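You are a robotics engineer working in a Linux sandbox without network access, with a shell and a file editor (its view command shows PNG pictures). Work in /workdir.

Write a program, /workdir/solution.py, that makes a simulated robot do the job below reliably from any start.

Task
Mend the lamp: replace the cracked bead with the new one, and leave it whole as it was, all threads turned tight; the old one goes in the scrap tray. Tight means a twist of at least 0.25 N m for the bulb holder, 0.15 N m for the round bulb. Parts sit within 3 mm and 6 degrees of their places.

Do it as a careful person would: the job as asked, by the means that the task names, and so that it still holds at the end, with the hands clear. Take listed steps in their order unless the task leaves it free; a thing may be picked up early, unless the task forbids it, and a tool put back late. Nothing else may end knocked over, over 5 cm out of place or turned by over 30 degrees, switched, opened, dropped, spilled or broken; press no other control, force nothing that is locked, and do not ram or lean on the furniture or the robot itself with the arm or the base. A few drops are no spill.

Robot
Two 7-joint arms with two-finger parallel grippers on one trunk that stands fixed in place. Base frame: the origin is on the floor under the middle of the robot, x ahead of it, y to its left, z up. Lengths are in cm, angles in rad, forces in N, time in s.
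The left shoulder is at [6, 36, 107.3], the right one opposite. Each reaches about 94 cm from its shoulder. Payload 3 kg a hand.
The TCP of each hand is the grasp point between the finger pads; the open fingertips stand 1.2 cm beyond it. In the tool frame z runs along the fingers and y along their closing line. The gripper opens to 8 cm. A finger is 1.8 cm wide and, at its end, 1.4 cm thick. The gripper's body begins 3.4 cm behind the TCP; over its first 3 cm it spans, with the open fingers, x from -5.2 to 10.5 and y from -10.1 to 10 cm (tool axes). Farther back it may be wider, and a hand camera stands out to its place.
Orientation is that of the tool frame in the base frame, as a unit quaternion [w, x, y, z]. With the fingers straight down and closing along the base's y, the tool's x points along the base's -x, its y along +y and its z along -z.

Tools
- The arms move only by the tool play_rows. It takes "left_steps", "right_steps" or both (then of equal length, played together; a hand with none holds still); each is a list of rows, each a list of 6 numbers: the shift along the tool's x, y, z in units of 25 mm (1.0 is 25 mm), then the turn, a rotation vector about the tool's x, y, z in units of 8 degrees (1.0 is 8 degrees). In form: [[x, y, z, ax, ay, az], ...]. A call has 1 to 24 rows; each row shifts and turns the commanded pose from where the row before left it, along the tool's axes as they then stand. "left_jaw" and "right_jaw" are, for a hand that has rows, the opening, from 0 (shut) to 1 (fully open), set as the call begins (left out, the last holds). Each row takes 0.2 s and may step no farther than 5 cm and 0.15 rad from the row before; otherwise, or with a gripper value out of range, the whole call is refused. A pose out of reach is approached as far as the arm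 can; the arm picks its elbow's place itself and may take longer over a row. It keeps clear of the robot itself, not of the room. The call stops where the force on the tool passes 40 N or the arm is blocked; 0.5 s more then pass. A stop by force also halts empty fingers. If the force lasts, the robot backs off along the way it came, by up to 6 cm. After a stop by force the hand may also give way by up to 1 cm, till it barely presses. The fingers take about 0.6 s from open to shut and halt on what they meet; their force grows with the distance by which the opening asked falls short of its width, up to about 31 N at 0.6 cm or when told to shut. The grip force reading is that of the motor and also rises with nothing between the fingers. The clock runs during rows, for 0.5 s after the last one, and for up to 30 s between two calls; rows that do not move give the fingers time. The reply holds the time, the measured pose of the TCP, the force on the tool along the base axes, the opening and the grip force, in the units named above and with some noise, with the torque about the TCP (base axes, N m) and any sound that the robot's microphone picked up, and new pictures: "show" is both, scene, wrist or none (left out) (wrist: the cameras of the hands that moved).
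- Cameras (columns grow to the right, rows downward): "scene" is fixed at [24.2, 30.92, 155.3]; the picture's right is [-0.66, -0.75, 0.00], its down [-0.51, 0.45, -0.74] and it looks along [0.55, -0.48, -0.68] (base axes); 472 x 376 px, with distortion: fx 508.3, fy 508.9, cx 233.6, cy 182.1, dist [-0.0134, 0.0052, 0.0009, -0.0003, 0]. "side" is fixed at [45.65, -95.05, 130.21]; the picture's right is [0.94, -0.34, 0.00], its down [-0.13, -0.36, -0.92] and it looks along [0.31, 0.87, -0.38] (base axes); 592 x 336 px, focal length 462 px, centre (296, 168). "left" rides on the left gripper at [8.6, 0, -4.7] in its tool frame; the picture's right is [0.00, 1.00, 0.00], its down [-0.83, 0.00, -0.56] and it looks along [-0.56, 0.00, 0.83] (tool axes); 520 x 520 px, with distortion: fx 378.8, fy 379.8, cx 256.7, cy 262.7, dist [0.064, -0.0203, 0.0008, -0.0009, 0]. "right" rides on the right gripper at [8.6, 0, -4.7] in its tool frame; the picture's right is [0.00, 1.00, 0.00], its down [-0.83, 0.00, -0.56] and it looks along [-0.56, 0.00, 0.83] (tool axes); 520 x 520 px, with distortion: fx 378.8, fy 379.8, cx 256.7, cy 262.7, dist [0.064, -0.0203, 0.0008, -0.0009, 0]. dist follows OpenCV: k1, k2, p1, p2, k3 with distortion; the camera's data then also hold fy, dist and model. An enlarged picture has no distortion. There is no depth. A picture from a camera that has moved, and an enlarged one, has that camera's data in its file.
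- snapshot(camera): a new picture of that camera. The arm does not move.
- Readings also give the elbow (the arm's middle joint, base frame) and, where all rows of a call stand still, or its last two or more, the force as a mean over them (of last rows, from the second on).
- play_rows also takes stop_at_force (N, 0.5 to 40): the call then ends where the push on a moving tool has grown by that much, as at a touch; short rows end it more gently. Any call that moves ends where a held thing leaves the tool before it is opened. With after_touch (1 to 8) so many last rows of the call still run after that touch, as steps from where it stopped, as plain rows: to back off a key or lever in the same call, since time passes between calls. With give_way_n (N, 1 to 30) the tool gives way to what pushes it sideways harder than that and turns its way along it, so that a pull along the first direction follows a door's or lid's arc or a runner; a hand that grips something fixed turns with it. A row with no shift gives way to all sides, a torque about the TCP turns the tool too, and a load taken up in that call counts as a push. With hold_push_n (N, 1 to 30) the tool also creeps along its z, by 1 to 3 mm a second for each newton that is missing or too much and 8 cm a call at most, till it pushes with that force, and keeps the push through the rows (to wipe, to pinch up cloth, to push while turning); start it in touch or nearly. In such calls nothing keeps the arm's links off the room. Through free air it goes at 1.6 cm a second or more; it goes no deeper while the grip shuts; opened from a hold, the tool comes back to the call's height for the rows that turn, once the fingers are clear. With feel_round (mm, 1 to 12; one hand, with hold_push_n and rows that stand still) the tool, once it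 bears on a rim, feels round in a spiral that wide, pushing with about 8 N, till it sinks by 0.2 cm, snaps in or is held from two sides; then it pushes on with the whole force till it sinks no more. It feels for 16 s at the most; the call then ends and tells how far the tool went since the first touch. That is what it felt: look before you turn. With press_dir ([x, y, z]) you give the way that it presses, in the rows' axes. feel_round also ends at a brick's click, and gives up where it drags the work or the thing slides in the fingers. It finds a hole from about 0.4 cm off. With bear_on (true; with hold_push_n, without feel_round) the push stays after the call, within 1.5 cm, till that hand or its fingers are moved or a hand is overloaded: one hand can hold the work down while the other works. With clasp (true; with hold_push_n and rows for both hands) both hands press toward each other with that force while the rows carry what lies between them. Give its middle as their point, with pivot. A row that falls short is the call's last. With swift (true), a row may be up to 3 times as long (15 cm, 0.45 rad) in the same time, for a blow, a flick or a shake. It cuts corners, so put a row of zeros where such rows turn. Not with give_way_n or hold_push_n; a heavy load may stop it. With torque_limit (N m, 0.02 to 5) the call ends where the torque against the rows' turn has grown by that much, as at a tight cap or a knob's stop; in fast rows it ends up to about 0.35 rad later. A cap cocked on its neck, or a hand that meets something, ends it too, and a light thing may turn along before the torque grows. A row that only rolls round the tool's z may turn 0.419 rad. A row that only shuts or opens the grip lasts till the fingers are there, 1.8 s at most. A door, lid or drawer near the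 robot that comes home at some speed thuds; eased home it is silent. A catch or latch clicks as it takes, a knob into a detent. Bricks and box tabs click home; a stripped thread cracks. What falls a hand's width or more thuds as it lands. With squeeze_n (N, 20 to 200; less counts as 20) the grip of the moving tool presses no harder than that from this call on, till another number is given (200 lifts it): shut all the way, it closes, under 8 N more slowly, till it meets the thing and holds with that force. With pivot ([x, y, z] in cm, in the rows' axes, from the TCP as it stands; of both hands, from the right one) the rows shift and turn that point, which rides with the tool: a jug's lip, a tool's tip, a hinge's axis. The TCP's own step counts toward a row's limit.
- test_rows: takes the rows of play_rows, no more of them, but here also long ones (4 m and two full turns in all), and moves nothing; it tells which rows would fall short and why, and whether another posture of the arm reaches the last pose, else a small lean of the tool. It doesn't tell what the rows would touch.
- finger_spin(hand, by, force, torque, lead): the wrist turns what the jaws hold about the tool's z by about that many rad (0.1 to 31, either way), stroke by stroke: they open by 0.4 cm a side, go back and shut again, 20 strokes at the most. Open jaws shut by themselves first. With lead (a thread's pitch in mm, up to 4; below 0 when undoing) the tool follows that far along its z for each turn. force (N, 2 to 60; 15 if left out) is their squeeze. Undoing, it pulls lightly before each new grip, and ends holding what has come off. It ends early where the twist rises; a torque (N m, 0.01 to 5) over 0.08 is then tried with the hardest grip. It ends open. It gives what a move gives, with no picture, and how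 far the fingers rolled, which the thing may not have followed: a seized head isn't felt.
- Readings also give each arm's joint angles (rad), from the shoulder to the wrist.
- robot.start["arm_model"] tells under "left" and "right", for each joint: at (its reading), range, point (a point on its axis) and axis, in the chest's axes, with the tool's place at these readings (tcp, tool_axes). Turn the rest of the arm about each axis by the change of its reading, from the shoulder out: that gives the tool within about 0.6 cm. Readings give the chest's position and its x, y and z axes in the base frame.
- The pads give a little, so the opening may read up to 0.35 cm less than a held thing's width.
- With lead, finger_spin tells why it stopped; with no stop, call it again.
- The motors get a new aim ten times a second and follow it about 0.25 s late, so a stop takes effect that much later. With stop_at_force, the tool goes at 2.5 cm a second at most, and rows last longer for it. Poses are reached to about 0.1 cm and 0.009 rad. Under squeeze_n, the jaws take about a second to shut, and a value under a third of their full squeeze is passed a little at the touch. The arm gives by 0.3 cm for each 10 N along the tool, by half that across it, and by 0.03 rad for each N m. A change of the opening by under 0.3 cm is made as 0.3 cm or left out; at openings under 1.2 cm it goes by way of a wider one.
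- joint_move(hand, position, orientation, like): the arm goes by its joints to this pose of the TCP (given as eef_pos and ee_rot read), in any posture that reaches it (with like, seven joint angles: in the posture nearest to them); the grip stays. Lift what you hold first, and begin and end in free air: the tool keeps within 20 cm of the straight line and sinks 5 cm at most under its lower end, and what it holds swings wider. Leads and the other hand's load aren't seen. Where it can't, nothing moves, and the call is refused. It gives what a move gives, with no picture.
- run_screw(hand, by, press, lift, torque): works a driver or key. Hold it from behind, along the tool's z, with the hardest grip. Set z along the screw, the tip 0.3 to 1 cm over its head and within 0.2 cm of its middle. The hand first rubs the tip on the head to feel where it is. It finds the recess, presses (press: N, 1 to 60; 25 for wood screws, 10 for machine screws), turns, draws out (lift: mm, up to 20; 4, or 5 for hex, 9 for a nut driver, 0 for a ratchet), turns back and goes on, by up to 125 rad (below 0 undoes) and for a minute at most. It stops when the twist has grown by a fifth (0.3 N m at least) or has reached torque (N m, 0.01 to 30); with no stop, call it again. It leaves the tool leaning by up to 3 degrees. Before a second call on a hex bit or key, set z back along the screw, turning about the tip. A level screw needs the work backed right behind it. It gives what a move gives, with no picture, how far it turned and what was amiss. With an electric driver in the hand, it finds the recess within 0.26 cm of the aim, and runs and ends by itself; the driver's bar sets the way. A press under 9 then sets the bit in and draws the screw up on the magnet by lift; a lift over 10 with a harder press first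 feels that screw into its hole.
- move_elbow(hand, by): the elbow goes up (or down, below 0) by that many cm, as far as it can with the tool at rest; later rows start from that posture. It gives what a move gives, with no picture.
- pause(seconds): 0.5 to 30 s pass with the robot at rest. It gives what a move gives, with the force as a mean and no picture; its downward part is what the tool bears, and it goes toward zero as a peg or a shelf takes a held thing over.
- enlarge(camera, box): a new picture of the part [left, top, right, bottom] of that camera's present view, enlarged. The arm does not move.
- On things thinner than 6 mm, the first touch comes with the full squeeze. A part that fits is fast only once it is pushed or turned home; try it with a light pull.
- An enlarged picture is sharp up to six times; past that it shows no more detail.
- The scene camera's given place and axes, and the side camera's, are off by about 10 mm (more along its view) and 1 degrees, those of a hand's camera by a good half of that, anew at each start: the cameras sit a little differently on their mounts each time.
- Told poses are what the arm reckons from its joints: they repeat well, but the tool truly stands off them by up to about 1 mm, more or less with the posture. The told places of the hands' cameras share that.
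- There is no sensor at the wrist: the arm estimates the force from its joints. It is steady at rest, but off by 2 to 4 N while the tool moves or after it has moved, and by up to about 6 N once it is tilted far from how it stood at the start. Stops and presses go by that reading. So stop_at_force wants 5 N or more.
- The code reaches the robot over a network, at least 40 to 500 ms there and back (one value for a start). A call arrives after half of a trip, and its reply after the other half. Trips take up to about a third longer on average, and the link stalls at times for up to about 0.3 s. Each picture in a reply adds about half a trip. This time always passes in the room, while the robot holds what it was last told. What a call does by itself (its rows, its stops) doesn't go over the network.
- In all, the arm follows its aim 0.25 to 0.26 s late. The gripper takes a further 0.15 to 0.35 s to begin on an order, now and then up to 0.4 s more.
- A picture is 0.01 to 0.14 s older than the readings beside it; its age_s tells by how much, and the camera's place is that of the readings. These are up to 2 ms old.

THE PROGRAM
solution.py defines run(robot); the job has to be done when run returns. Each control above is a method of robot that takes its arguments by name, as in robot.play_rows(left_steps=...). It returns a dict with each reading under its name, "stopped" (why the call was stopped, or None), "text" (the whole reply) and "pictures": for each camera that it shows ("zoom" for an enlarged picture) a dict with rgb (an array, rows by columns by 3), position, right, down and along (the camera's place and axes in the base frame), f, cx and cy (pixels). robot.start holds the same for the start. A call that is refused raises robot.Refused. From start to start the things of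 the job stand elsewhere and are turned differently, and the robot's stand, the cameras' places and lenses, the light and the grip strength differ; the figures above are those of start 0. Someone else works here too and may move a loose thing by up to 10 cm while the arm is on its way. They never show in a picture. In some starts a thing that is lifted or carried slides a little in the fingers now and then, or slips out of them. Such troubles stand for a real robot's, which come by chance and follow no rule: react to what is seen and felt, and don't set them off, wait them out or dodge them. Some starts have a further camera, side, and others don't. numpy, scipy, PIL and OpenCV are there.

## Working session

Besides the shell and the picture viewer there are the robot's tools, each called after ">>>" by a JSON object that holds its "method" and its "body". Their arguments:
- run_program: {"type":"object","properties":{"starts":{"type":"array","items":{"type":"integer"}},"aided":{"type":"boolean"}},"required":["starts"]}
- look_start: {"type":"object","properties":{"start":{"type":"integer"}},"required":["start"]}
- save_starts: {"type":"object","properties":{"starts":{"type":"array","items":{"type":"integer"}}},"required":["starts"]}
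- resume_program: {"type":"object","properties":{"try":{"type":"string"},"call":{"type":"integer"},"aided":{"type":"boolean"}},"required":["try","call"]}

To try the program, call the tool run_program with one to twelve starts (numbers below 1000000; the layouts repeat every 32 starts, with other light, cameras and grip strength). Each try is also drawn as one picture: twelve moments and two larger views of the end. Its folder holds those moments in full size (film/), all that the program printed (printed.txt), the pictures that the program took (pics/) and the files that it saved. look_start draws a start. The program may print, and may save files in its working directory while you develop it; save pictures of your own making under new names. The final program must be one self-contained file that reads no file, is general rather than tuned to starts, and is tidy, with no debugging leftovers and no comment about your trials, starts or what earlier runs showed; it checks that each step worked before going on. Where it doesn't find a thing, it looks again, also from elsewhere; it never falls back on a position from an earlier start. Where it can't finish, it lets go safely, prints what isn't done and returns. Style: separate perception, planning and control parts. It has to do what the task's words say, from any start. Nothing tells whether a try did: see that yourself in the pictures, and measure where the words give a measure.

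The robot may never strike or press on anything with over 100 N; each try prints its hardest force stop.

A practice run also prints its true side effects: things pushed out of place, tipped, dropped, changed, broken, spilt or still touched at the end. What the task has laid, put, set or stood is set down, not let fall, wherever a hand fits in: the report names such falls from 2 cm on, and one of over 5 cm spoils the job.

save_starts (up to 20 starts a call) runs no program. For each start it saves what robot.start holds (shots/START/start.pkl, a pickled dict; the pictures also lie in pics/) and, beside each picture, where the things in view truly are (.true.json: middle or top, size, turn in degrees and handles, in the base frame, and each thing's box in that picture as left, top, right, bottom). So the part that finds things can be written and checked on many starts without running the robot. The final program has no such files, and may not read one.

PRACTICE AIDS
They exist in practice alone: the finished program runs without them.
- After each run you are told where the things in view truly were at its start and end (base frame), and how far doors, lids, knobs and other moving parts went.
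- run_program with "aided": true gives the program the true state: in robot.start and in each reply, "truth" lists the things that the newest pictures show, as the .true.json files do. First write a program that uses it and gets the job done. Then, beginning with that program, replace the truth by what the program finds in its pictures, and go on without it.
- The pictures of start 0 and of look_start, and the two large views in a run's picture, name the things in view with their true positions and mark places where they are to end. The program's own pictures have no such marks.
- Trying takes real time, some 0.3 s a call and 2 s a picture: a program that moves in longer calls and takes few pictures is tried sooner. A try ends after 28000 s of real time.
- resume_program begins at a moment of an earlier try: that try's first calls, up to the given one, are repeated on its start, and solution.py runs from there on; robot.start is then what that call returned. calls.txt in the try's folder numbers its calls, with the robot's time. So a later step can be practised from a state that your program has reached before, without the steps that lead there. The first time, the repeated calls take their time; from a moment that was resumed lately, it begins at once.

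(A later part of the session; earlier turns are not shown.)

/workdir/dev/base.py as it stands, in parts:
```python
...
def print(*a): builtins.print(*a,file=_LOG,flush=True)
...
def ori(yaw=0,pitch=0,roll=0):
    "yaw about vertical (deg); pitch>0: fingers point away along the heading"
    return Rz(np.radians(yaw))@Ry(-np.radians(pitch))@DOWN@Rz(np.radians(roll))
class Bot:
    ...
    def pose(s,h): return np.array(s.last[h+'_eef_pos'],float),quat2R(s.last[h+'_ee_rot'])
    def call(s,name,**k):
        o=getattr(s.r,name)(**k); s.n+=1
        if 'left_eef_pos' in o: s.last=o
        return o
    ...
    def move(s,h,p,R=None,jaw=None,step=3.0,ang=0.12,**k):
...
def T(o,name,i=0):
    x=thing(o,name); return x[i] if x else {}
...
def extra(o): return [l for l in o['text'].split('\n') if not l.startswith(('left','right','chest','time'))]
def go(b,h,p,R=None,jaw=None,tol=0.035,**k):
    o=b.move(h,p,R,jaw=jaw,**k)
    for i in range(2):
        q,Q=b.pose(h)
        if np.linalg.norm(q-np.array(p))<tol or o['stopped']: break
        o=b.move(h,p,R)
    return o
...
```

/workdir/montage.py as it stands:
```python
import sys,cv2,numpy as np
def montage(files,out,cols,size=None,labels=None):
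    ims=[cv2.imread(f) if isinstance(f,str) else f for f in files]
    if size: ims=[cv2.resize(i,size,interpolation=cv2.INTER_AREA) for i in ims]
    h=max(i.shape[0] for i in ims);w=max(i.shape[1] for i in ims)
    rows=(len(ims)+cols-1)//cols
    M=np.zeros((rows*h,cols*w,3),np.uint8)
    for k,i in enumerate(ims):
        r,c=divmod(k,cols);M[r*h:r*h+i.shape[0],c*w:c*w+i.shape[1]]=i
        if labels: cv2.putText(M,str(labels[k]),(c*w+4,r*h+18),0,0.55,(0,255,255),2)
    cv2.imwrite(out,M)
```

>>> {"method": "resume_program", "body": {"try": "014_start0", "call": 69, "aided": true}}

```text
start 0: the program ran to its end; ended at 203 s after 48 calls; force stops 0; side effects: bl old is still touched; picture: runs/015_start0/film.png
truly, at the start (base frame, cm): marble lamp foot middle [70.8, -19.7, 80.5], turned -109.0 degrees; orange bead middle [70.6, -19.6, 77.9], turned -109.0 degrees; brass ring middle [70.6, -19.6, 80.1], turned -109.0 degrees; new bead middle [71.9, 0.8, 75.7], turned 101.0 degrees; brass ring middle [70.6, -19.6, 84.5], turned -109.0 degrees; black collar middle [70.6, -19.6, 85.6], turned -109.0 degrees; green enamel shade middle [70.6, -19.6, 89.1], turned -109.0 degrees; bulb holder middle [70.6, -19.6, 87.9], turned -109.0 degrees; round bulb middle [70.6, -19.6, 91.5], turned -109.0 degrees; cracked bead middle [70.6, -19.6, 82.3], turned -109.0 degrees; scrap top [86.3, -7.6, 74.4], turned -60.0 degrees
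truly, at the end (base frame, cm): marble lamp foot middle [70.9, -19.8, 80.5], turned -109.0 degrees; orange bead middle [70.7, -19.7, 77.9], turned -109.0 degrees; brass ring middle [70.7, -19.7, 80.1], turned -109.0 degrees; new bead middle [71.9, 0.8, 75.7], turned 101.0 degrees; brass ring middle [72.6, -45.7, 74.5], turned -108.0 degrees; black collar middle [64.8, -46.8, 74.6], turned -108.0 degrees; green enamel shade middle [67.6, -36.4, 76.9], turned 139.0 degrees; bulb holder middle [67.7, -36.5, 75.7], turned 157.0 degrees; round bulb middle [67.7, -36.5, 79.3], turned 157.0 degrees; cracked bead middle [70.7, -19.7, 89.5], turned -109.0 degrees; scrap top [86.3, -7.6, 74.4], turned -60.0 degrees; bulb stand middle [85.0, -28.0, 75.0], turned -90.0 degrees; scrap tray middle [86.3, -7.6, 75.1], turned -60.0 degrees; silver valve middle [85.2, -49.7, 79.1], turned -90.0 degrees; lamp leaflet middle [106.5, -21.8, 87.3], turned -89.0 degrees; orange valve middle [92.4, -46.4, 79.1], turned -90.0 degrees
```

```bash
cd /workdir; cut -c1-200 runs/015_start0/log.txt
```

```text
[2] t=131.1 move right -> [ 70.7 -19.7  86.4] err [-0.06 -0.01 -0.04] ang 0.41 F [1.2, -0.5, 0.1] w 4.37 0.0
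   jaw 0 -> 2.22 31.0 F [0.7, -0.4, 2.4]
[5] t=136.4 move right -> [ 70.7 -19.7  89.5] err [ 0.01 -0.03 -0.15] ang 0.26 F [0.1, -0.1, -0.9] w 2.22 31.3
    T marble lamp foot [70.9, -19.8, 80.5] yaw -109.0 tilt 0 [74.0, 87.1]
    T orange bead [70.7, -19.7, 77.9] yaw -109.0 tilt 0 [76.2, 79.6]
    T brass ring [70.7, -19.7, 80.1] yaw -109.0 tilt 0 [79.6, 80.6]
    T new bead [71.9, 0.8, 75.7] yaw 101.0 tilt 0 [74.0, 77.4]
    T brass ring [70.7, -19.7, 84.5] yaw -109.0 tilt 0 [84.0, 85.0]
    T black collar [70.8, -19.7, 88.6] yaw -108.0 tilt 0 [88.0, 89.2]
    T cracked bead [70.7, -19.7, 82.3] yaw -109.0 tilt 0 [80.6, 84.0]
[7] t=139.8 move right -> [ 64.7 -46.7  90. ] err [-0.01  0.07 -0.05] ang 0.26 F [0.5, 0.7, -0.8] w 2.22 31.1
[8] t=141.6 move right -> [ 64.7 -46.7  75.8] err [ 0.02 -0.18 -0.  ] ang 0.47 F [0.2, -0.2, -0.5] w 2.22 30.6
  down [64.7, -46.83, 75.7] [-0.15, 0.0, -0.35]
  down [64.68, -46.84, 75.63] [-0.43, 0.24, 0.03]
  down [64.7, -46.86, 75.52] [-0.54, 0.25, 0.02]
  down [64.68, -46.85, 75.39] [-0.89, 0.08, 1.17]
  down [64.68, -46.85, 75.39] [-1.16, 0.44, 2.54]
   jaw 4.4 -> 4.45 0.2 F [-1.1, 0.4, 0.5]
[15] t=151.6 move right -> [ 64.7 -46.7  82. ] err [ 0.01 -0.03 -0.01] ang 0.2 F [0.4, 0.0, -0.1] w 4.45 0.0
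    T brass ring [70.7, -19.7, 80.1] yaw -109.0 tilt 0 [79.6, 80.6]
    T brass ring [70.7, -19.7, 84.5] yaw -109.0 tilt 0 [84.0, 85.0]
    T black collar [64.8, -46.8, 74.6] yaw -108.0 tilt 0 [74.0, 75.2]
[16] t=153.3 move right -> [ 64.7 -46.7  92. ] err [ 0.03  0.05 -0.04] ang 0.43 F [0.4, 0.3, -0.2] w 4.45 0.0
[17] t=156.1 move right -> [ 70.7 -19.7  92. ] err [0.02 0.04 0.07] ang 0.26 F [0.2, -0.5, 0.5] w 4.45 0.0
[18] t=157.7 move right -> [ 70.7 -19.7  85.4] err [0.03 0.09 0.02] ang 0.28 F [0.7, -0.1, 0.6] w 4.45 0.0
   jaw 0 -> 2.61 31.1 F [0.6, 0.0, 0.1]
[21] t=162.4 move right -> [ 70.7 -19.7  89.5] err [-0.04  0.01 -0.07] ang 0.26 F [0.4, -0.2, -1.4] w 2.61 30.7
    T marble lamp foot [70.9, -19.8, 80.5] yaw -109.0 tilt 0 [74.0, 87.1]
    T orange bead [70.7, -19.7, 77.9] yaw -109.0 tilt 0 [76.2, 79.6]
    T brass ring [70.7, -19.7, 80.1] yaw -109.0 tilt 0 [79.6, 80.6]
    T new bead [71.9, 0.8, 75.7] yaw 101.0 tilt 0 [74.0, 77.4]
    T brass ring [70.7, -19.7, 88.5] yaw -108.0 tilt 0 [88.0, 89.0]
    T black collar [64.8, -46.8, 74.6] yaw -108.0 tilt 0 [74.0, 75.2]
    T cracked bead [70.7, -19.7, 82.3] yaw -109.0 tilt 0 [80.6, 84.0]
[23] t=165.6 move right -> [ 72.7 -45.7  90. ] err [0.06 0.02 0.12] ang 0.43 F [0.2, 1.4, -1.2] w 2.61 31.2
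[24] t=167.4 move right -> [ 72.7 -45.7  75.8] err [-0.11  0.    0.01] ang 0.28 F [0.5, 1.1, 0.2] w 2.61 30.7
  down [72.59, -45.71, 75.67] [0.85, 0.25, 0.24]
  down [72.61, -45.71, 75.58] [0.85, -0.03, 0.35]
  down [72.58, -45.69, 75.45] [0.33, 0.5, 0.63]
  down [72.59, -45.69, 75.42] [0.34, 0.32, 2.59]
  down [72.59, -45.69, 75.42] [-0.87, 0.29, 5.62]
   jaw 4.4 -> 4.41 0.1 F [0.5, 0.3, 1.1]
[31] t=177.8 move right -> [ 72.7 -45.7  82. ] err [ 0.   -0.03 -0.24] ang 0.32 F [1.1, -0.1, 0.1] w 4.41 0.1
    T brass ring [70.7, -19.7, 80.1] yaw -109.0 tilt 0 [79.6, 80.6]
    T brass ring [72.6, -45.7, 74.5] yaw -108.0 tilt 0 [74.0, 75.0]
    T black collar [64.8, -46.8, 74.6] yaw -108.0 tilt 0 [74.0, 75.2]
[32] t=179.6 move right -> [ 72.7 -45.7  92. ] err [-0.04  0.08  0.03] ang 0.16 F [-0.1, 0.4, -0.9] w 4.41 0.0
[33] t=182.2 move right -> [ 70.7 -19.7  92. ] err [ 0.17 -0.04  0.06] ang 0.47 F [0.2, 1.0, -0.1] w 4.41 0.1
[35] t=184.3 move right -> [ 70.7 -19.7  84.5] err [-0.09 -0.01 -0.08] ang 0.28 F [0.5, 0.5, 0.0] w 6.01 0.1
  palm [70.62, -19.7, 84.36] [0.68, 0.64, 0.15]
  palm [70.63, -19.7, 84.24] [0.41, -0.02, -0.15]
  palm [70.61, -19.68, 84.11] [0.21, -0.49, -0.31]
  palm [70.64, -19.68, 84.0] [0.29, -0.7, -0.16]
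  palm [70.61, -19.66, 83.87] [0.11, -0.55, 0.15]
  palm [70.64, -19.67, 83.75] [0.42, -0.62, 0.1]
  palm [70.62, -19.67, 83.67] [0.02, -0.74, 0.79]
  palm [70.64, -19.67, 83.67] [-1.36, -1.18, 4.29]
[70.67, -19.68, 83.85]
   jaw 0 -> 4.41 30.8 F [-0.4, -1.0, -0.5]
[47] t=202.3 move right -> [ 70.7 -19.7  91. ] err [-0.04 -0.01  0.05] ang 0.34 F [0.0, -0.3, -2.0] w 4.41 31.1
    T marble lamp foot [70.9, -19.8, 80.5] yaw -109.0 tilt 0 [74.0, 87.1]
    T orange bead [70.7, -19.7, 77.9] yaw -109.0 tilt 0 [76.2, 79.6]
    T brass ring [70.7, -19.7, 80.1] yaw -109.0 tilt 0 [79.6, 80.6]
    T new bead [71.9, 0.8, 75.7] yaw 101.0 tilt 0 [74.0, 77.4]
    T brass ring [72.6, -45.7, 74.5] yaw -108.0 tilt 0 [74.0, 75.0]
    T cracked bead [70.7, -19.7, 89.5] yaw -109.0 tilt 1 [87.8, 91.2]
```

```bash
cd /workdir; python -c "
from montage import *
import glob
f=sorted(glob.glob('runs/015_start0/pics/*.png'))
f=[x for x in f if 'right' in x or 'zoom' in x]
print(len(f))
montage(f[-20:],'view/a.png',5,size=(400,400),labels=[x[-13:] for x in f[-20:]])"
```

```text
21
```

View /workdir/view/a.png

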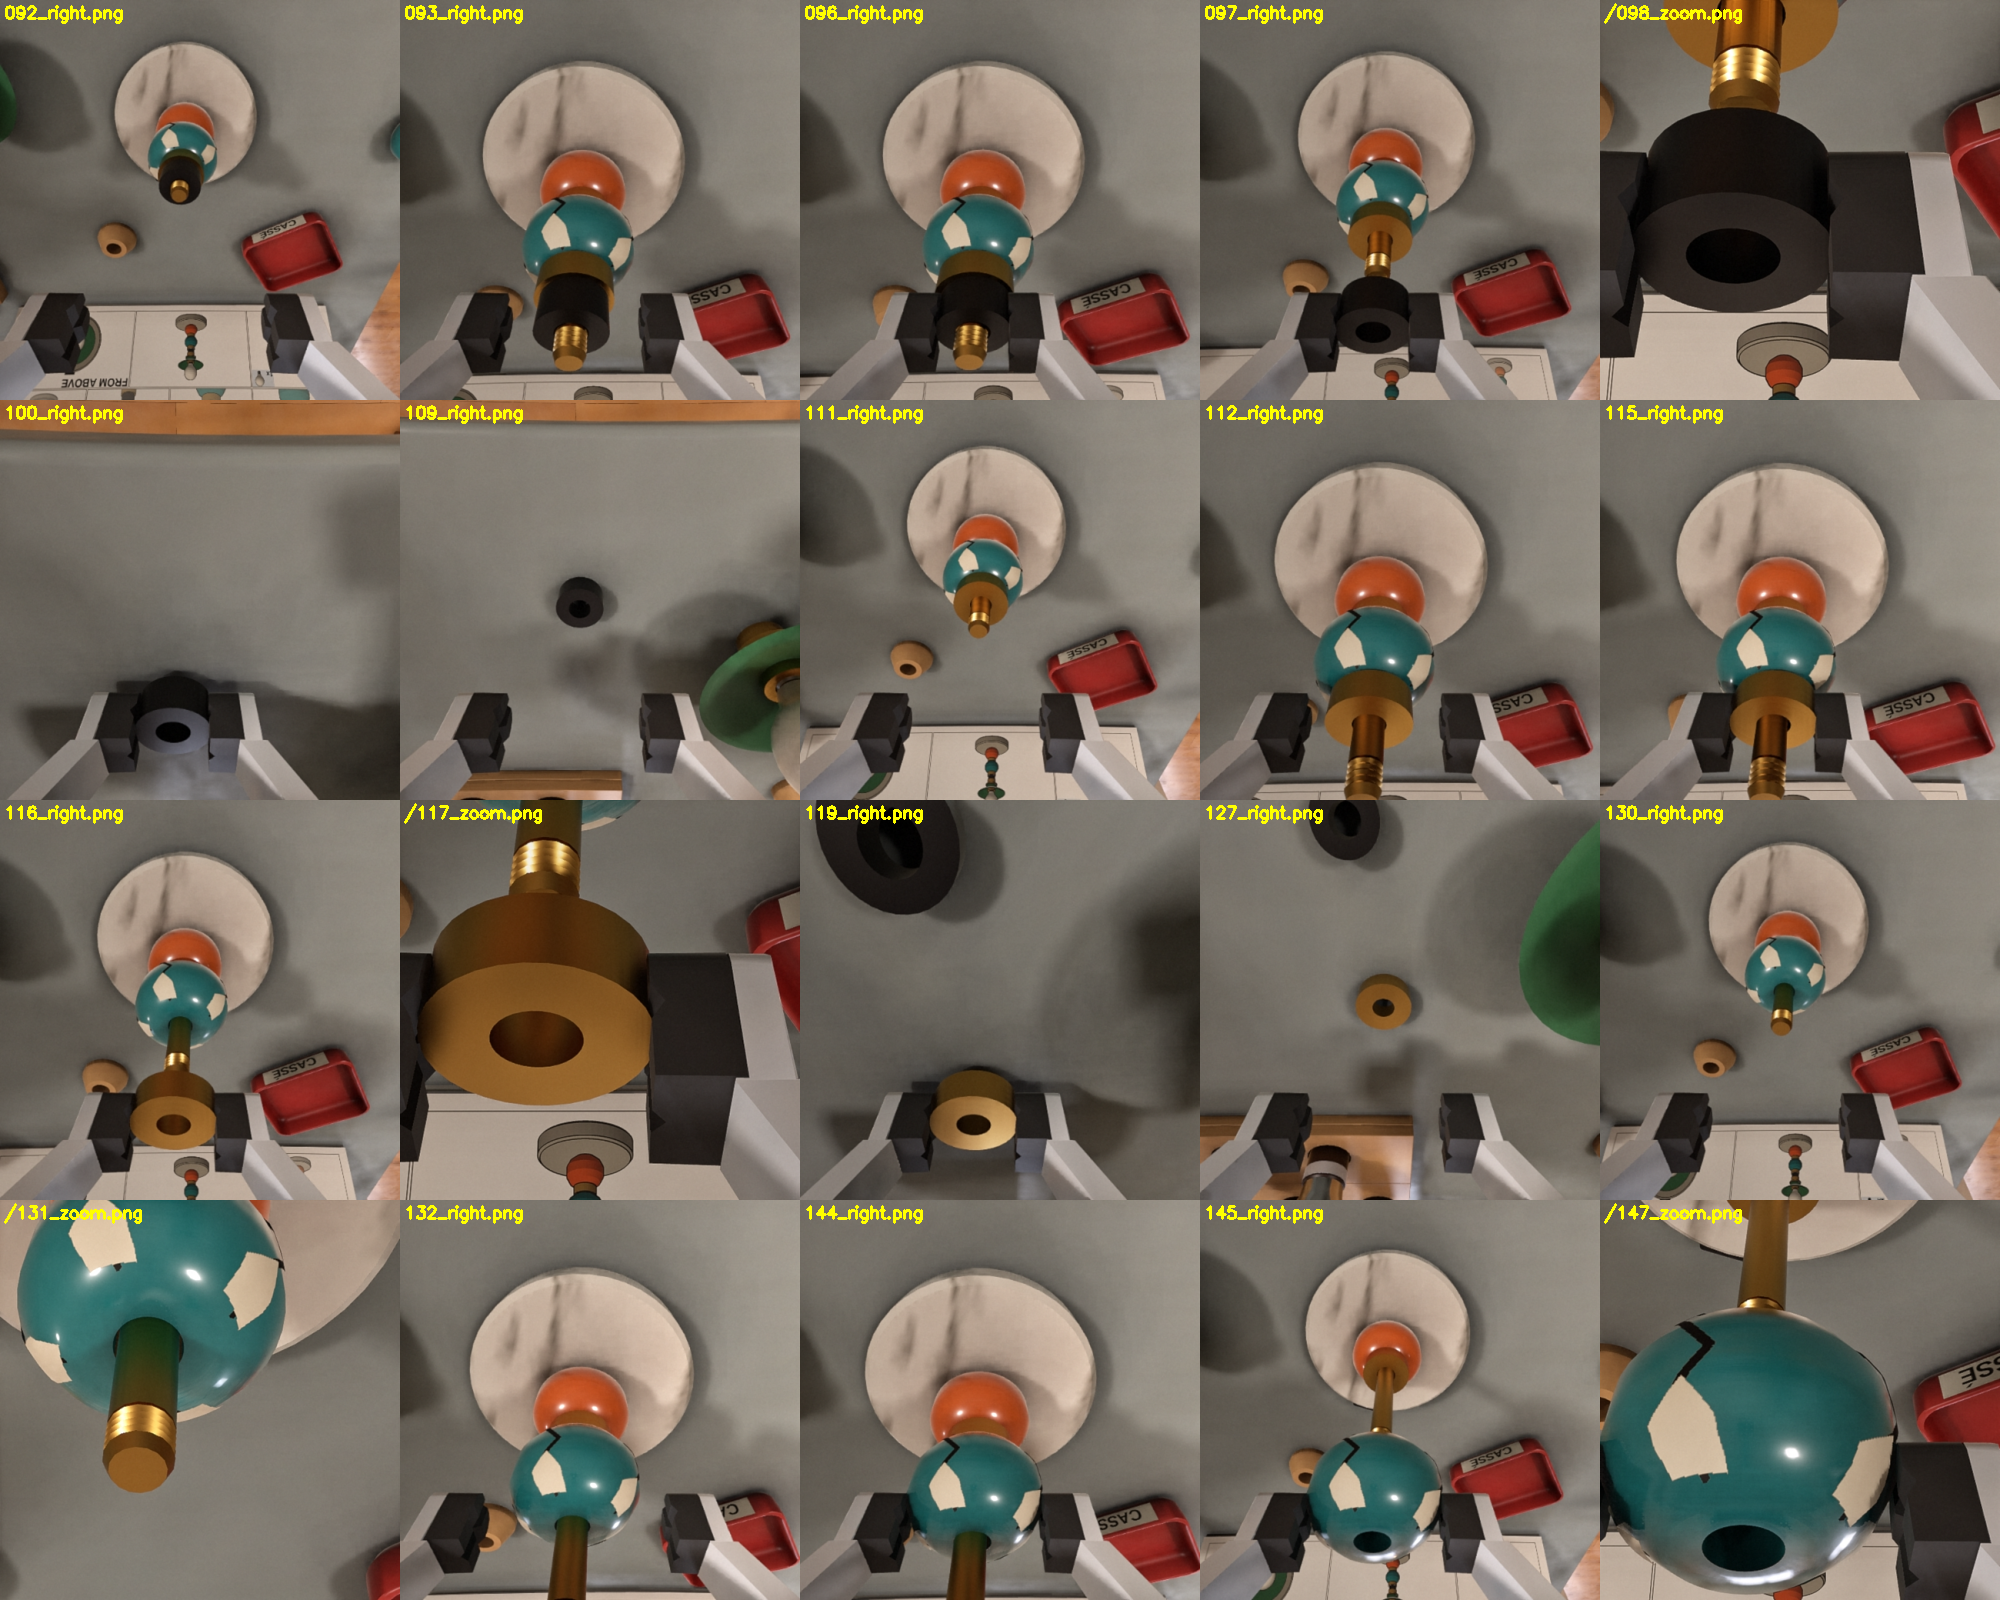

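```bash
cd /workdir; tail -2 runs/015_start0/calls.txt; cat > dev/e13.py <<'E'
def run(robot):
    b=Bot(robot); h='right'
    o=b.call('snapshot',camera=h)
    L=np.array([70.7,-19.7])
    for off in ([0.1,0],[-0.17,0],[0,0.2],[0.25,0],[0,-0.3],[-0.35,0],[0.3,0.3]):
        o=go(b,h,[*(L+off),90.6],ori(),tol=0.05); p=b.pose(h)[0]
        c=T(b.last,'cracked bead'); f=T(b.last,'orange bead')
        o=b.call('play_rows',right_steps=[[0,0,0.1/2.5,0,0,0]]*14,stop_at_force=5)
        print('OFF',off,'true',p[:2]-L,c['centre'],c['tilt'],f['centre'],'->',o['right_eef_pos'],o['right_wrist_force'],o['stopped'],T(o,'cracked bead')['foot_top_z'],T(o,'cracked bead')['tilt'],T(o,'marble lamp foot')['tilt'])
        if o['stopped']:
            o=b.call('play_rows',right_steps=[[0]*6]*3,hold_push_n=6,feel_round=4)
            print('  FEEL',o['time'],o['right_eef_pos'],o['right_wrist_force'],extra(o),T(o,'cracked bead'),T(o,'marble lamp foot'))
        p=b.pose(h)[0]; b.move(h,[*p[:2],91],ori(),step=0.6)
        print(T(b.last,'cracked bead'),T(b.last,'orange bead')['centre'])
E
cat dev/base.py dev/e13.py > solution.py
```

```text
116 202.3 s play_rows
117 202.7 s enlarge
```

>>> {"method": "resume_program", "body": {"try": "015_start0", "call": 117, "aided": true}}

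```text
start 0: the program ran to its end; ended at 282 s after 33 calls; force stops 0; side effects: bl old is still touched; picture: runs/016_start0/film.png
truly, at the start (base frame, cm): marble lamp foot middle [70.8, -19.7, 80.5], turned -109.0 degrees; orange bead middle [70.6, -19.6, 77.9], turned -109.0 degrees; brass ring middle [70.6, -19.6, 80.1], turned -109.0 degrees; new bead middle [71.9, 0.8, 75.7], turned 101.0 degrees; brass ring middle [70.6, -19.6, 84.5], turned -109.0 degrees; black collar middle [70.6, -19.6, 85.6], turned -109.0 degrees; green enamel shade middle [70.6, -19.6, 89.1], turned -109.0 degrees; bulb holder middle [70.6, -19.6, 87.9], turned -109.0 degrees; round bulb middle [70.6, -19.6, 91.5], turned -109.0 degrees; cracked bead middle [70.6, -19.6, 82.3], turned -109.0 degrees; scrap top [86.3, -7.6, 74.4], turned -60.0 degrees
truly, at the end (base frame, cm): marble lamp foot middle [70.9, -19.8, 80.5], turned -109.0 degrees; orange bead middle [70.7, -19.7, 77.9], turned -109.0 degrees; brass ring middle [70.7, -19.7, 80.1], turned -109.0 degrees; new bead middle [71.9, 0.8, 75.7], turned 101.0 degrees; brass ring middle [72.6, -45.7, 74.5], turned -108.0 degrees; black collar middle [64.8, -46.8, 74.6], turned -108.0 degrees; green enamel shade middle [67.6, -36.4, 76.9], turned 139.0 degrees; bulb holder middle [67.7, -36.5, 75.7], turned 157.0 degrees; round bulb middle [67.7, -36.5, 79.3], turned 157.0 degrees; cracked bead middle [70.7, -19.7, 89.4], turned -107.0 degrees; scrap top [86.3, -7.6, 74.4], turned -60.0 degrees; bulb stand middle [85.0, -28.0, 75.0], turned -90.0 degrees; scrap tray middle [86.3, -7.6, 75.1], turned -60.0 degrees; silver valve middle [85.2, -49.7, 79.1], turned -90.0 degrees; lamp leaflet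 middle [106.5, -21.8, 87.3], turned -89.0 degrees; orange valve middle [92.4, -46.4, 79.1], turned -90.0 degrees
```

```bash
cd /workdir; grep -v "move right" runs/016_start0/log.txt | cut -c1-600
```

```text
OFF [0.1, 0] true [0.14 0.02] [70.9, -19.7, 89.1] 0 [70.7, -19.7, 77.9] -> [70.85, -19.69, 89.23] [0.5, 0.8, -1.7] None [85.8, 89.5] 3 0
{'name': 'cracked bead', 'centre': [70.8, -19.7, 89.4], 'size': [4.6, 4.6, 3.4], 'yaw': -109.0, 'tilt': 3, 'foot_top_z': [87.5, 91.3]} [70.7, -19.7, 77.9]
OFF [-0.17, 0] true [-0.17 -0.05] [70.5, -19.7, 89.1] 3 [70.7, -19.7, 77.9] -> [70.6, -19.71, 89.19] [-0.3, -0.6, -1.3] None [85.9, 89.3] 0 0
{'name': 'cracked bead', 'centre': [70.6, -19.7, 89.4], 'size': [4.6, 4.6, 3.4], 'yaw': -108.0, 'tilt': 1, 'foot_top_z': [87.7, 91.1]} [70.7, -19.7, 77.9]
OFF [0, 0.2] true [0.06 0.18] [70.8, -19.5, 89.0] 1 [70.7, -19.7, 77.9] -> [70.78, -19.63, 89.18] [0.5, -1.2, -0.3] None [85.8, 89.5] 3 0
{'name': 'cracked bead', 'centre': [70.7, -19.5, 89.4], 'size': [4.6, 4.6, 3.4], 'yaw': -108.0, 'tilt': 2, 'foot_top_z': [87.6, 91.3]} [70.7, -19.7, 77.9]
OFF [0.25, 0] true [0.23 0.03] [70.9, -19.7, 89.0] 2 [70.7, -19.7, 77.9] -> [70.88, -19.69, 89.23] [-0.6, 0.1, -1.0] None [85.7, 89.7] 6 0
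{'name': 'cracked bead', 'centre': [70.9, -19.7, 89.3], 'size': [4.6, 4.6, 3.4], 'yaw': -108.0, 'tilt': 6, 'foot_top_z': [87.3, 91.4]} [70.7, -19.7, 77.9]
OFF [0, -0.3] true [ 0.   -0.34] [70.7, -20.0, 89.0] 6 [70.7, -19.7, 77.9] -> [70.73, -20.0, 90.41] [0.1, 0.6, -0.8] stopped in row 6 (right hand): the force on the tool changed by as much as was asked; the commanded pose now lies on the row's line, as far along as the tool got [86.8, 90.9] 6 0
  FEEL 247.4 [70.67, -19.78, 83.83] [-0.3, 0.0, 0.5] ['the right tool went since the first touch: [-0.07, 0.23, -6.56]', 'stopped in row 3 (right hand): it sank and bears again, or is held from two sides; the commanded pose is now the measured one'] {'name': 'cracked bead', 'centre': [70.7, -19.7, 82.3], 'size': [4.6, 4.6, 3.4], 'yaw': -107.0, 'tilt': 0, 'foot_top_z': [80.6, 84.0]} {'name': 'marble lamp foot', 'centre': [70.9, -19.8, 80.5], 'size': [12.0, 12.4, 13.1], 'yaw': -109.0, 'tilt': 0, 'foot_top_z': [74.0, 87.1]}
{'name': 'cracked bead', 'centre': [70.7, -19.8, 89.5], 'size': [4.6, 4.6, 3.4], 'yaw': -108.0, 'tilt': 1, 'foot_top_z': [87.8, 91.3]} [70.7, -19.7, 77.9]
OFF [-0.35, 0] true [-0.37  0.02] [70.3, -19.7, 89.0] 0 [70.7, -19.7, 77.9] -> [70.32, -19.68, 90.36] [1.0, 0.2, 1.6] stopped in row 6 (right hand): the force on the tool changed by as much as was asked; the commanded pose now lies on the row's line, as far along as the tool got [87.1, 90.5] 0 0
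  FEEL 262.9 [70.74, -19.68, 83.85] [0.3, 1.9, 0.8] ['the right tool went since the first touch: [0.41, -0.01, -6.5]', 'stopped in row 3 (right hand): it sank and bears again, or is held from two sides; the commanded pose is now the measured one'] {'name': 'cracked bead', 'centre': [70.8, -19.7, 82.3], 'size': [4.6, 4.6, 3.4], 'yaw': -107.0, 'tilt': 0, 'foot_top_z': [80.6, 84.0]} {'name': 'marble lamp foot', 'centre': [70.9, -19.8, 80.5], 'size': [12.0, 12.4, 13.1], 'yaw': -109.0, 'tilt': 0, 'foot_top_z': [74.0, 87.1]}
{'name': 'cracked bead', 'centre': [70.8, -19.7, 89.5], 'size': [4.6, 4.6, 3.4], 'yaw': -107.0, 'tilt': 0, 'foot_top_z': [87.8, 91.2]} [70.7, -19.7, 77.9]
OFF [0.3, 0.3] true [0.3  0.33] [71.0, -19.3, 89.1] 0 [70.7, -19.7, 77.9] -> [71.01, -19.35, 90.32] [0.6, 0.1, 1.3] stopped in row 7 (right hand): the force on the tool changed by as much as was asked; the commanded pose now lies on the row's line, as far along as the tool got [87.1, 90.5] 1 0
  FEEL 279.1 [70.7, -19.73, 83.88] [-1.7, -0.2, 0.8] ['the right tool went since the first touch: [-0.32, -0.37, -6.47]', 'stopped in row 3 (right hand): it sank and bears again, or is held from two sides; the commanded pose is now the measured one'] {'name': 'cracked bead', 'centre': [70.7, -19.7, 82.3], 'size': [4.6, 4.6, 3.4], 'yaw': -106.0, 'tilt': 2, 'foot_top_z': [80.5, 84.1]} {'name': 'marble lamp foot', 'centre': [70.9, -19.8, 80.5], 'size': [12.0, 12.4, 13.1], 'yaw': -109.0, 'tilt': 0, 'foot_top_z': [74.0, 87.1]}
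{'name': 'cracked bead', 'centre': [70.7, -19.7, 89.4], 'size': [4.6, 4.6, 3.4], 'yaw': -107.0, 'tilt': 2, 'foot_top_z': [87.6, 91.2]} [70.7, -19.7, 77.9]
```

```bash
cd /workdir; cat > dev/layouts.py <<'E'
import json,glob,numpy as np
def things(s):
    th={}
    for f in glob.glob(f'/workdir/shots/{s}/pics/*.true.json'):
        for t in json.load(open(f))['things']: th.setdefault(t['name'],t)
    return th
def xy(t): return np.array(t.get('centre',t.get('top')))[:2]
if __name__=='__main__':
  names=set()
  for s in range(32):
    t=things(s); names|=set(t)
    d=lambda n,y:np.hypot(xy(t[n])[0]-6,xy(t[n])[1]-y)
    g=lambda n: '(%.0f,%.0f)'%tuple(xy(t[n])) if n in t else '-'
    print(s,'stand',g('bulb stand'),'lamp',g('round bulb'),'R%.0f L%.0f'%(d('round bulb',-36),d('round bulb',36)),'bead',g('new bead'),'R%.0f L%.0f'%(d('new bead',-36),d('new bead',36)),'tray',g('scrap'),'R%.0f L%.0f'%(d('scrap',-36),d('scrap',36)),'towel',g('drying tea towel'),'card',g('lamp leaflet'))
  print(names)
E
python dev/layouts.py
```

```text
0 stand - lamp (71,-20) R67 L85 bead (72,1) R75 L75 tray (86,-8) R85 L91 towel - card -
1 stand (80,-13) lamp (68,4) R74 L70 bead (60,17) R76 L58 tray (82,13) R91 L80 towel (64,55) card -
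2 stand - lamp (78,-7) R78 L84 bead (58,6) R67 L60 tray (74,8) R81 L74 towel (64,50) card -
3 stand - lamp (76,-24) R71 L93 bead (69,-12) R67 L79 tray (86,-7) R85 L91 towel (74,35) card -
4 stand - lamp (64,-18) R60 L80 bead (84,-26) R78 L99 tray (82,-14) R79 L91 towel (64,35) card -
5 stand - lamp (80,-11) R78 L88 bead (65,-8) R66 L74 tray (80,3) R83 L81 towel (64,45) card -
6 stand - lamp (74,-19) R70 L87 bead (71,-7) R71 L78 tray (87,-6) R86 L91 towel - card -
7 stand - lamp (69,-11) R68 L79 bead (82,-12) R80 L90 tray (87,-1) R89 L89 towel (69,45) card -
8 stand - lamp (72,-13) R70 L82 bead (76,14) R86 L74 tray (87,-3) R87 L90 towel (69,50) card -
9 stand - lamp (68,-30) R62 L91 bead (72,-18) R69 L86 tray (83,-15) R80 L92 towel (64,35) card -
10 stand (85,-23) lamp (72,-13) R70 L83 bead (69,4) R75 L70 tray (87,3) R90 L87 towel (69,45) card -
11 stand - lamp (63,-15) R61 L77 bead (78,4) R82 L79 tray (80,-9) R79 L86 towel - card -
12 stand - lamp (76,-7) R76 L82 bead (65,11) R75 L64 tray (78,6) R84 L78 towel (64,50) card -
13 stand - lamp (71,-17) R67 L84 bead (72,-5) R73 L77 tray (84,-13) R82 L93 towel (69,35) card -
14 stand - lamp (65,-13) R63 L77 bead (83,-25) R78 L98 tray (81,-14) R78 L90 towel (64,35) card -
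15 stand - lamp (70,-12) R68 L80 bead (86,-2) R86 L88 tray (69,4) R75 L71 towel (69,45) card -
16 stand - lamp (77,-5) R78 L82 bead (76,9) R83 L75 tray (87,9) R93 L85 towel (69,50) card -
17 stand - lamp (68,-15) R65 L81 bead (68,0) R72 L72 tray (83,-8) R82 L88 towel - card -
18 stand - lamp (70,-21) R66 L86 bead (71,-4) R73 L77 tray (88,-13) R86 L96 towel (69,35) card -
19 stand - lamp (75,-8) R75 L82 bead (60,12) R72 L59 tray (77,8) R83 L76 towel (64,50) card -
20 stand - lamp (67,-1) R70 L71 bead (81,15) R91 L78 tray (83,2) R86 L84 towel (64,55) card -
21 stand - lamp (72,-23) R67 L88 bead (68,-0) R72 L72 tray (87,-8) R85 L92 towel - card -
22 stand - lamp (72,-4) R73 L77 bead (67,10) R76 L66 tray (88,1) R90 L89 towel (69,50) card -
23 stand - lamp (73,-23) R69 L89 bead (63,-7) R64 L71 tray (80,-7) R79 L85 towel (64,35) card -
24 stand - lamp (67,-10) R66 L76 bead (86,5) R90 L86 tray (69,10) R78 L69 towel (64,50) card -
25 stand - lamp (63,4) R70 L65 bead (80,12) R88 L78 tray (86,-2) R87 L89 towel (64,55) card -
26 stand - lamp (68,-3) R70 L73 bead (69,15) R81 L67 tray (83,10) R90 L82 towel (64,55) card -
27 stand (85,-18) lamp (69,2) R74 L72 bead (90,11) R96 L87 tray (86,1) R88 L87 towel (69,50) card -
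28 stand - lamp (66,-17) R63 L80 bead (74,-3) R76 L78 tray (81,-13) R78 L90 towel (64,40) card -
29 stand - lamp (69,-18) R66 L83 bead (64,-3) R67 L70 tray (78,-5) R78 L83 towel (64,40) card -
30 stand - lamp (69,-8) R69 L77 bead (65,5) R72 L67 tray (83,-2) R84 L86 towel (64,45) card -
31 stand - lamp (69,2) R73 L72 bead (87,-3) R87 L90 tray (90,14) R98 L87 towel (69,55) card -
{'green enamel shade', 'scrap', 'orange bead', 'cracked bead', 'drying tea towel', 'orange valve', 'bulb stand', 'marble lamp foot', 'round bulb', 'silver valve', 'scrap tray', 'bulb holder', 'brass ring', 'black collar', 'new bead'}
```

```bash
cd /workdir; python -c "
from montage import *
import os
f=[];l=[]
for s in (1,16,27,31,20,10):
    for c in ('scene','left'):
        f.append(f'shots/{s}/pics/000_{c}.png'); l.append(f'{s} {c}')
montage(f,'view/a.png',4,labels=l)"
```

```text
(no output)
```

View /workdir/view/a.png

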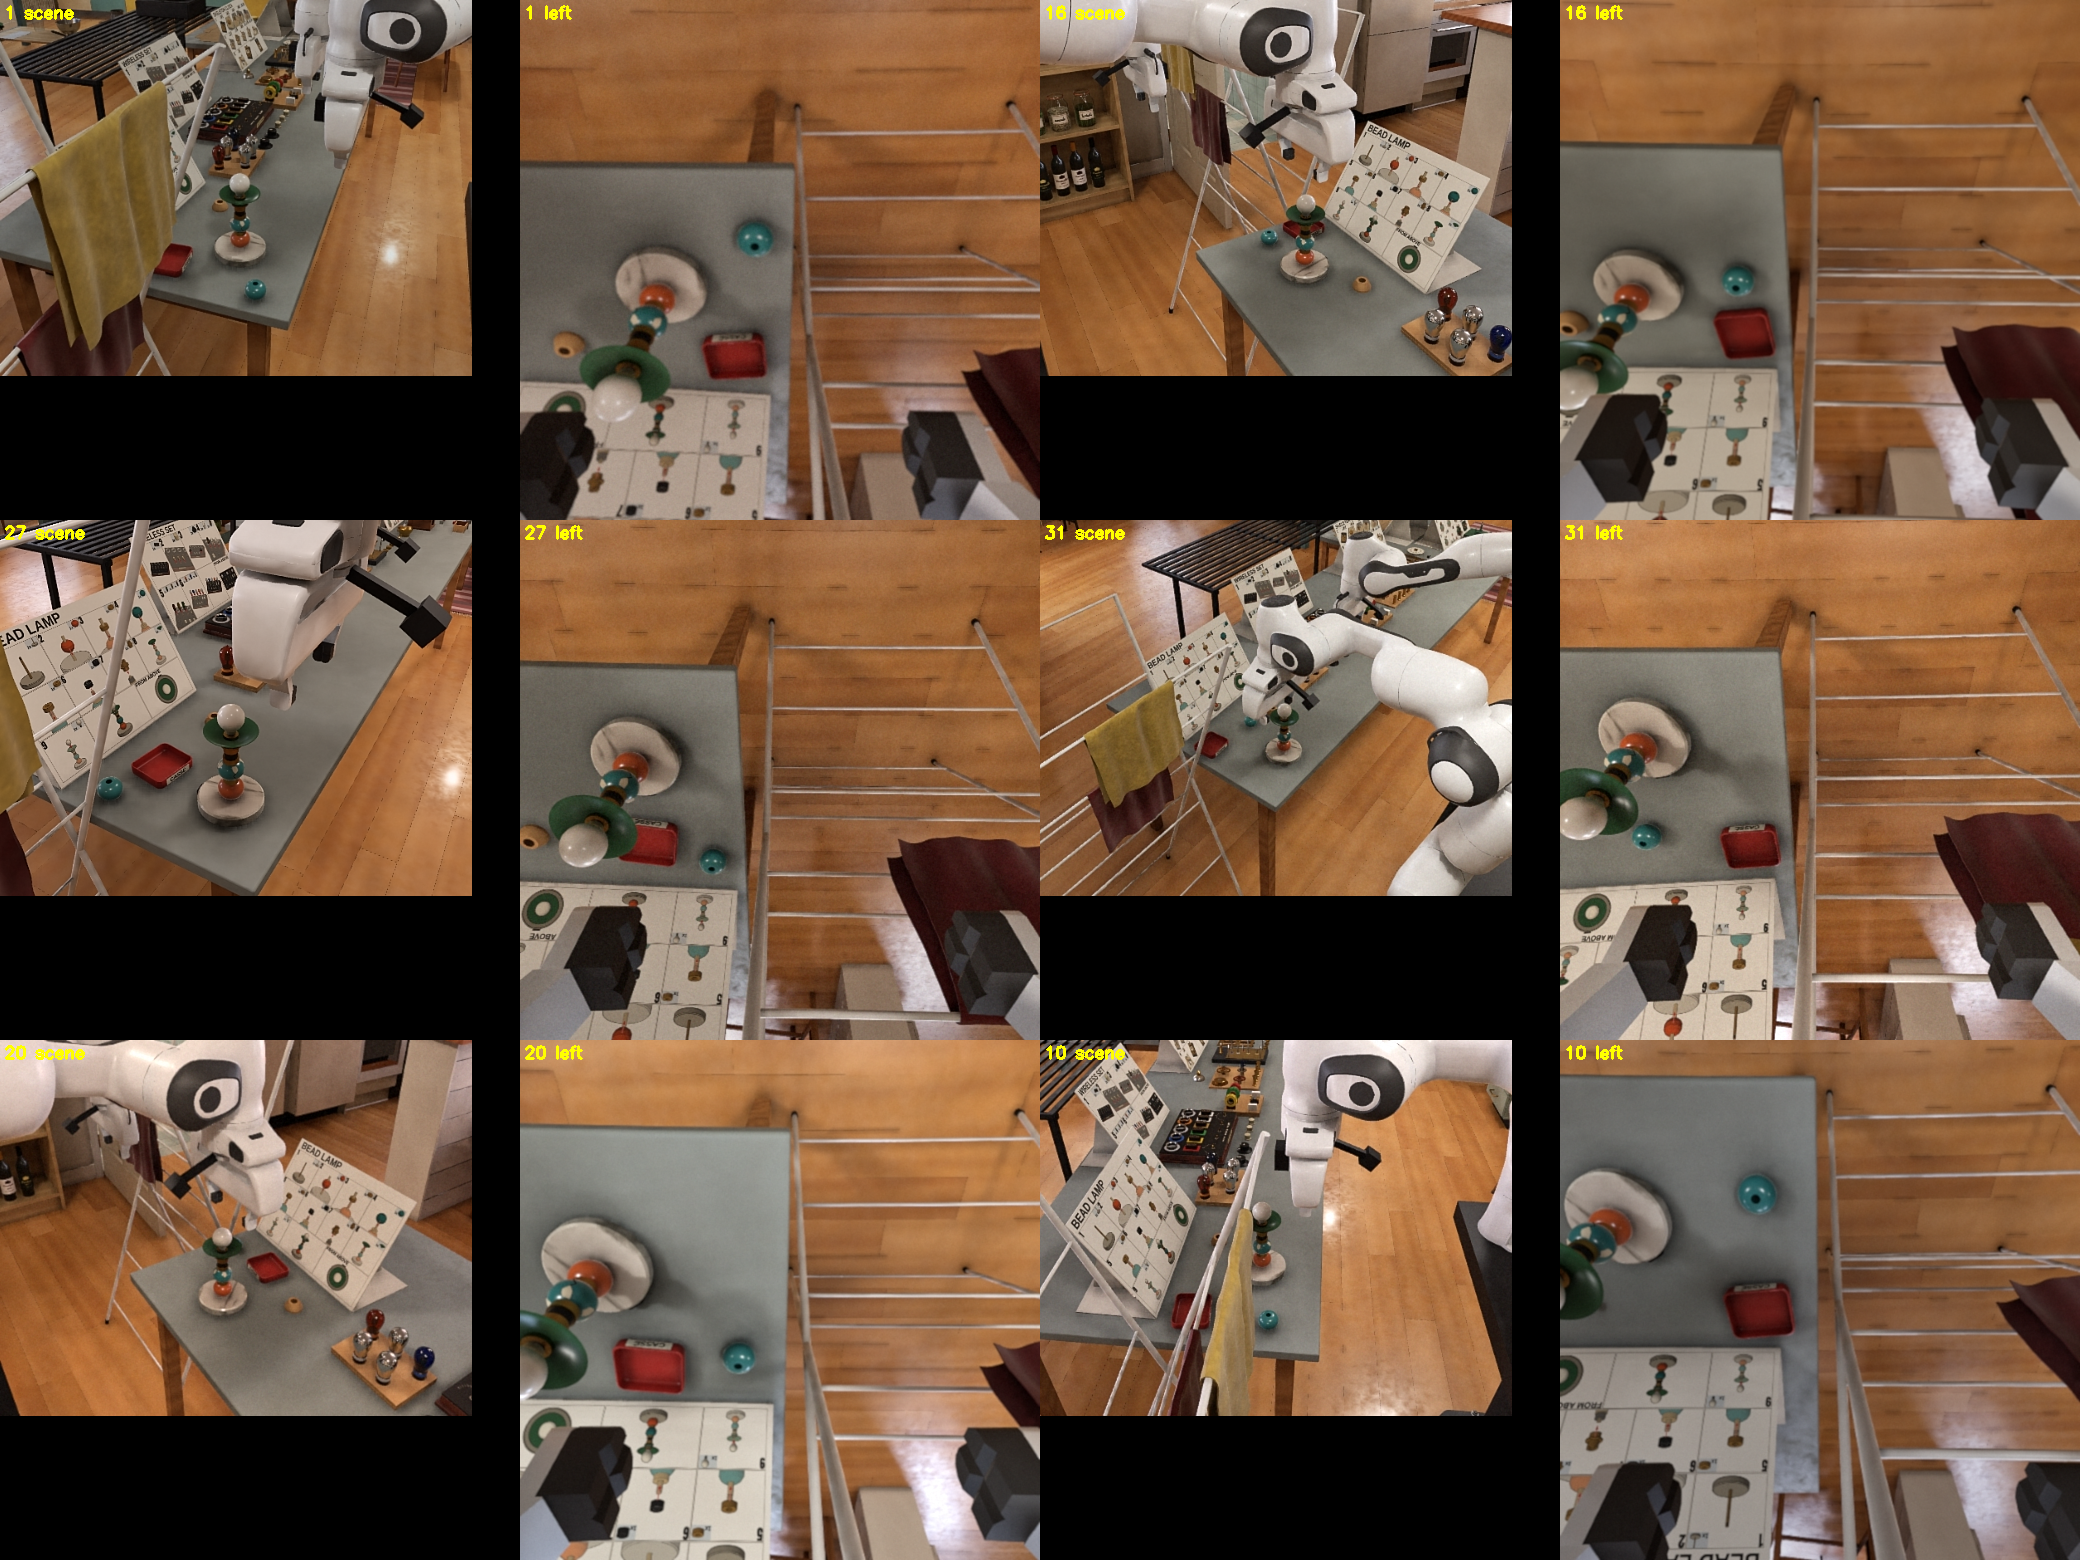

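```bash
cd /workdir; cat > dev/tri.py <<'E'
import json,numpy as np
np.set_printoptions(precision=1,suppress=True)
ST={1:(80,-13),31:(85,-13),10:(85,-23),16:(85,-18),20:(80,-13),0:(85,-28),27:(85,-18)}
def ray(s,c,u,v):
    j=json.load(open(f'shots/{s}/pics/000_{c}.json'))
    x=(u-j['cx'])/j['f'];y=(v-j['cy'])/j.get('fy',j['f']);k=j.get('dist',[0])[0]
    r2=x*x+y*y;x/=1+k*r2;y/=1+k*r2
    d=np.array(j['along'])+x*np.array(j['right'])+y*np.array(j['down'])
    return np.array(j['position'])-[*ST[s],0],d/np.linalg.norm(d)
def tri(obs):
    A=0;b=0;R=[ray(*o) for o in obs]
    for p,d in R: M=np.eye(3)-np.outer(d,d);A=A+M;b=b+M@p
    X=np.linalg.solve(A,b); return X,np.array([np.linalg.norm(np.cross(X-p,d)) for p,d in R])
def plane(o,z):
    p,d=ray(*o);return p+d*(z-p[2])/d[2]
print('top front',tri([(1,'scene',222,46),(31,'scene',188,127),(10,'scene',226,94),(0,'scene',121,63)]))
print('top back',tri([(31,'scene',77,74),(16,'scene',322,14)]))
print('front foot',tri([(16,'scene',130,312),(20,'scene',108,284),(1,'left',277,106),(16,'left',256,99),(27,'left',252,102),(31,'left',253,95)]))
print('table corner',[plane(o,74) for o in [(1,'left',275,168),(16,'left',222,147),(27,'left',215,150),(31,'left',220,130),(20,'left',270,90),(10,'left',255,37)]])
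print('card corner bottom left',[plane(o,74) for o in [(1,'left',251,394),(16,'left',217,368),(27,'left',217,371),(31,'left',214,359),(20,'left',252,366),(10,'left',221,308)]])
for s in ST:
    print(s,json.load(open(f'shots/{s}/pics/000_left.json'))['position'],json.load(open(f'shots/{s}/pics/000_right.json'))['position'])
E
python dev/tri.py; grep -h -o '"name": "lamp leaflet[^}]*' -r runs/*/pics shots 2>/dev/null | head -3
```

```text
top front (array([-16.1,  35.8, 127.9]), array([1.1, 0.7, 0.6, 0.2]))
top back (array([ 26.5,  34.7, 129.4]), array([0., 0.]))
front foot (array([-31.4,  38.6,  54.9]), array([3.6, 5.2, 3.9, 1.6, 2. , 3.5]))
table corner [array([-27.8,  33.8,  74. ]), array([-28.5,  35.3,  74. ]), array([-28.1,  35.2,  74. ]), array([-27.6,  35.4,  74. ]), array([-28.7,  34.7,  74. ]), array([-28.1,  35.2,  74. ])]
card corner bottom left [array([13.9, 30.6, 74. ]), array([11.1, 32.4, 74. ]), array([13.7, 33. , 74. ]), array([14.7, 31.9, 74. ]), array([12.7, 32.6, 74. ]), array([10.5, 29.4, 74. ])]
1 [36.26, 18.66, 117.03] [48.77, -14.17, 116.17]
31 [44.0, 26.97, 123.42] [54.6, -25.6, 118.24]
10 [53.47, 12.29, 122.26] [51.35, -32.38, 114.79]
16 [42.18, 21.39, 119.82] [51.78, -28.68, 121.77]
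20 [43.93, 20.34, 115.86] [44.8, -25.66, 122.24]
0 [24.85, 2.91, 121.92] [39.11, -39.23, 124.01]
27 [41.44, 22.52, 121.85] [51.65, -20.43, 114.98]
```

```bash
cd /workdir; python -c "
from montage import *
import os
f=[];l=[]
for s in (27,31,20,16,5,10):
    im=cv2.imread(f'shots/{s}/pics/000_scene.png'); f.append(cv2.resize(im,None,fx=1.4,fy=1.4,interpolation=cv2.INTER_CUBIC)); l.append(str(s))
montage(f,'view/a.png',3,labels=l)"; ls shots/*/pics/000_side.png | wc -l
```

```text
32
```

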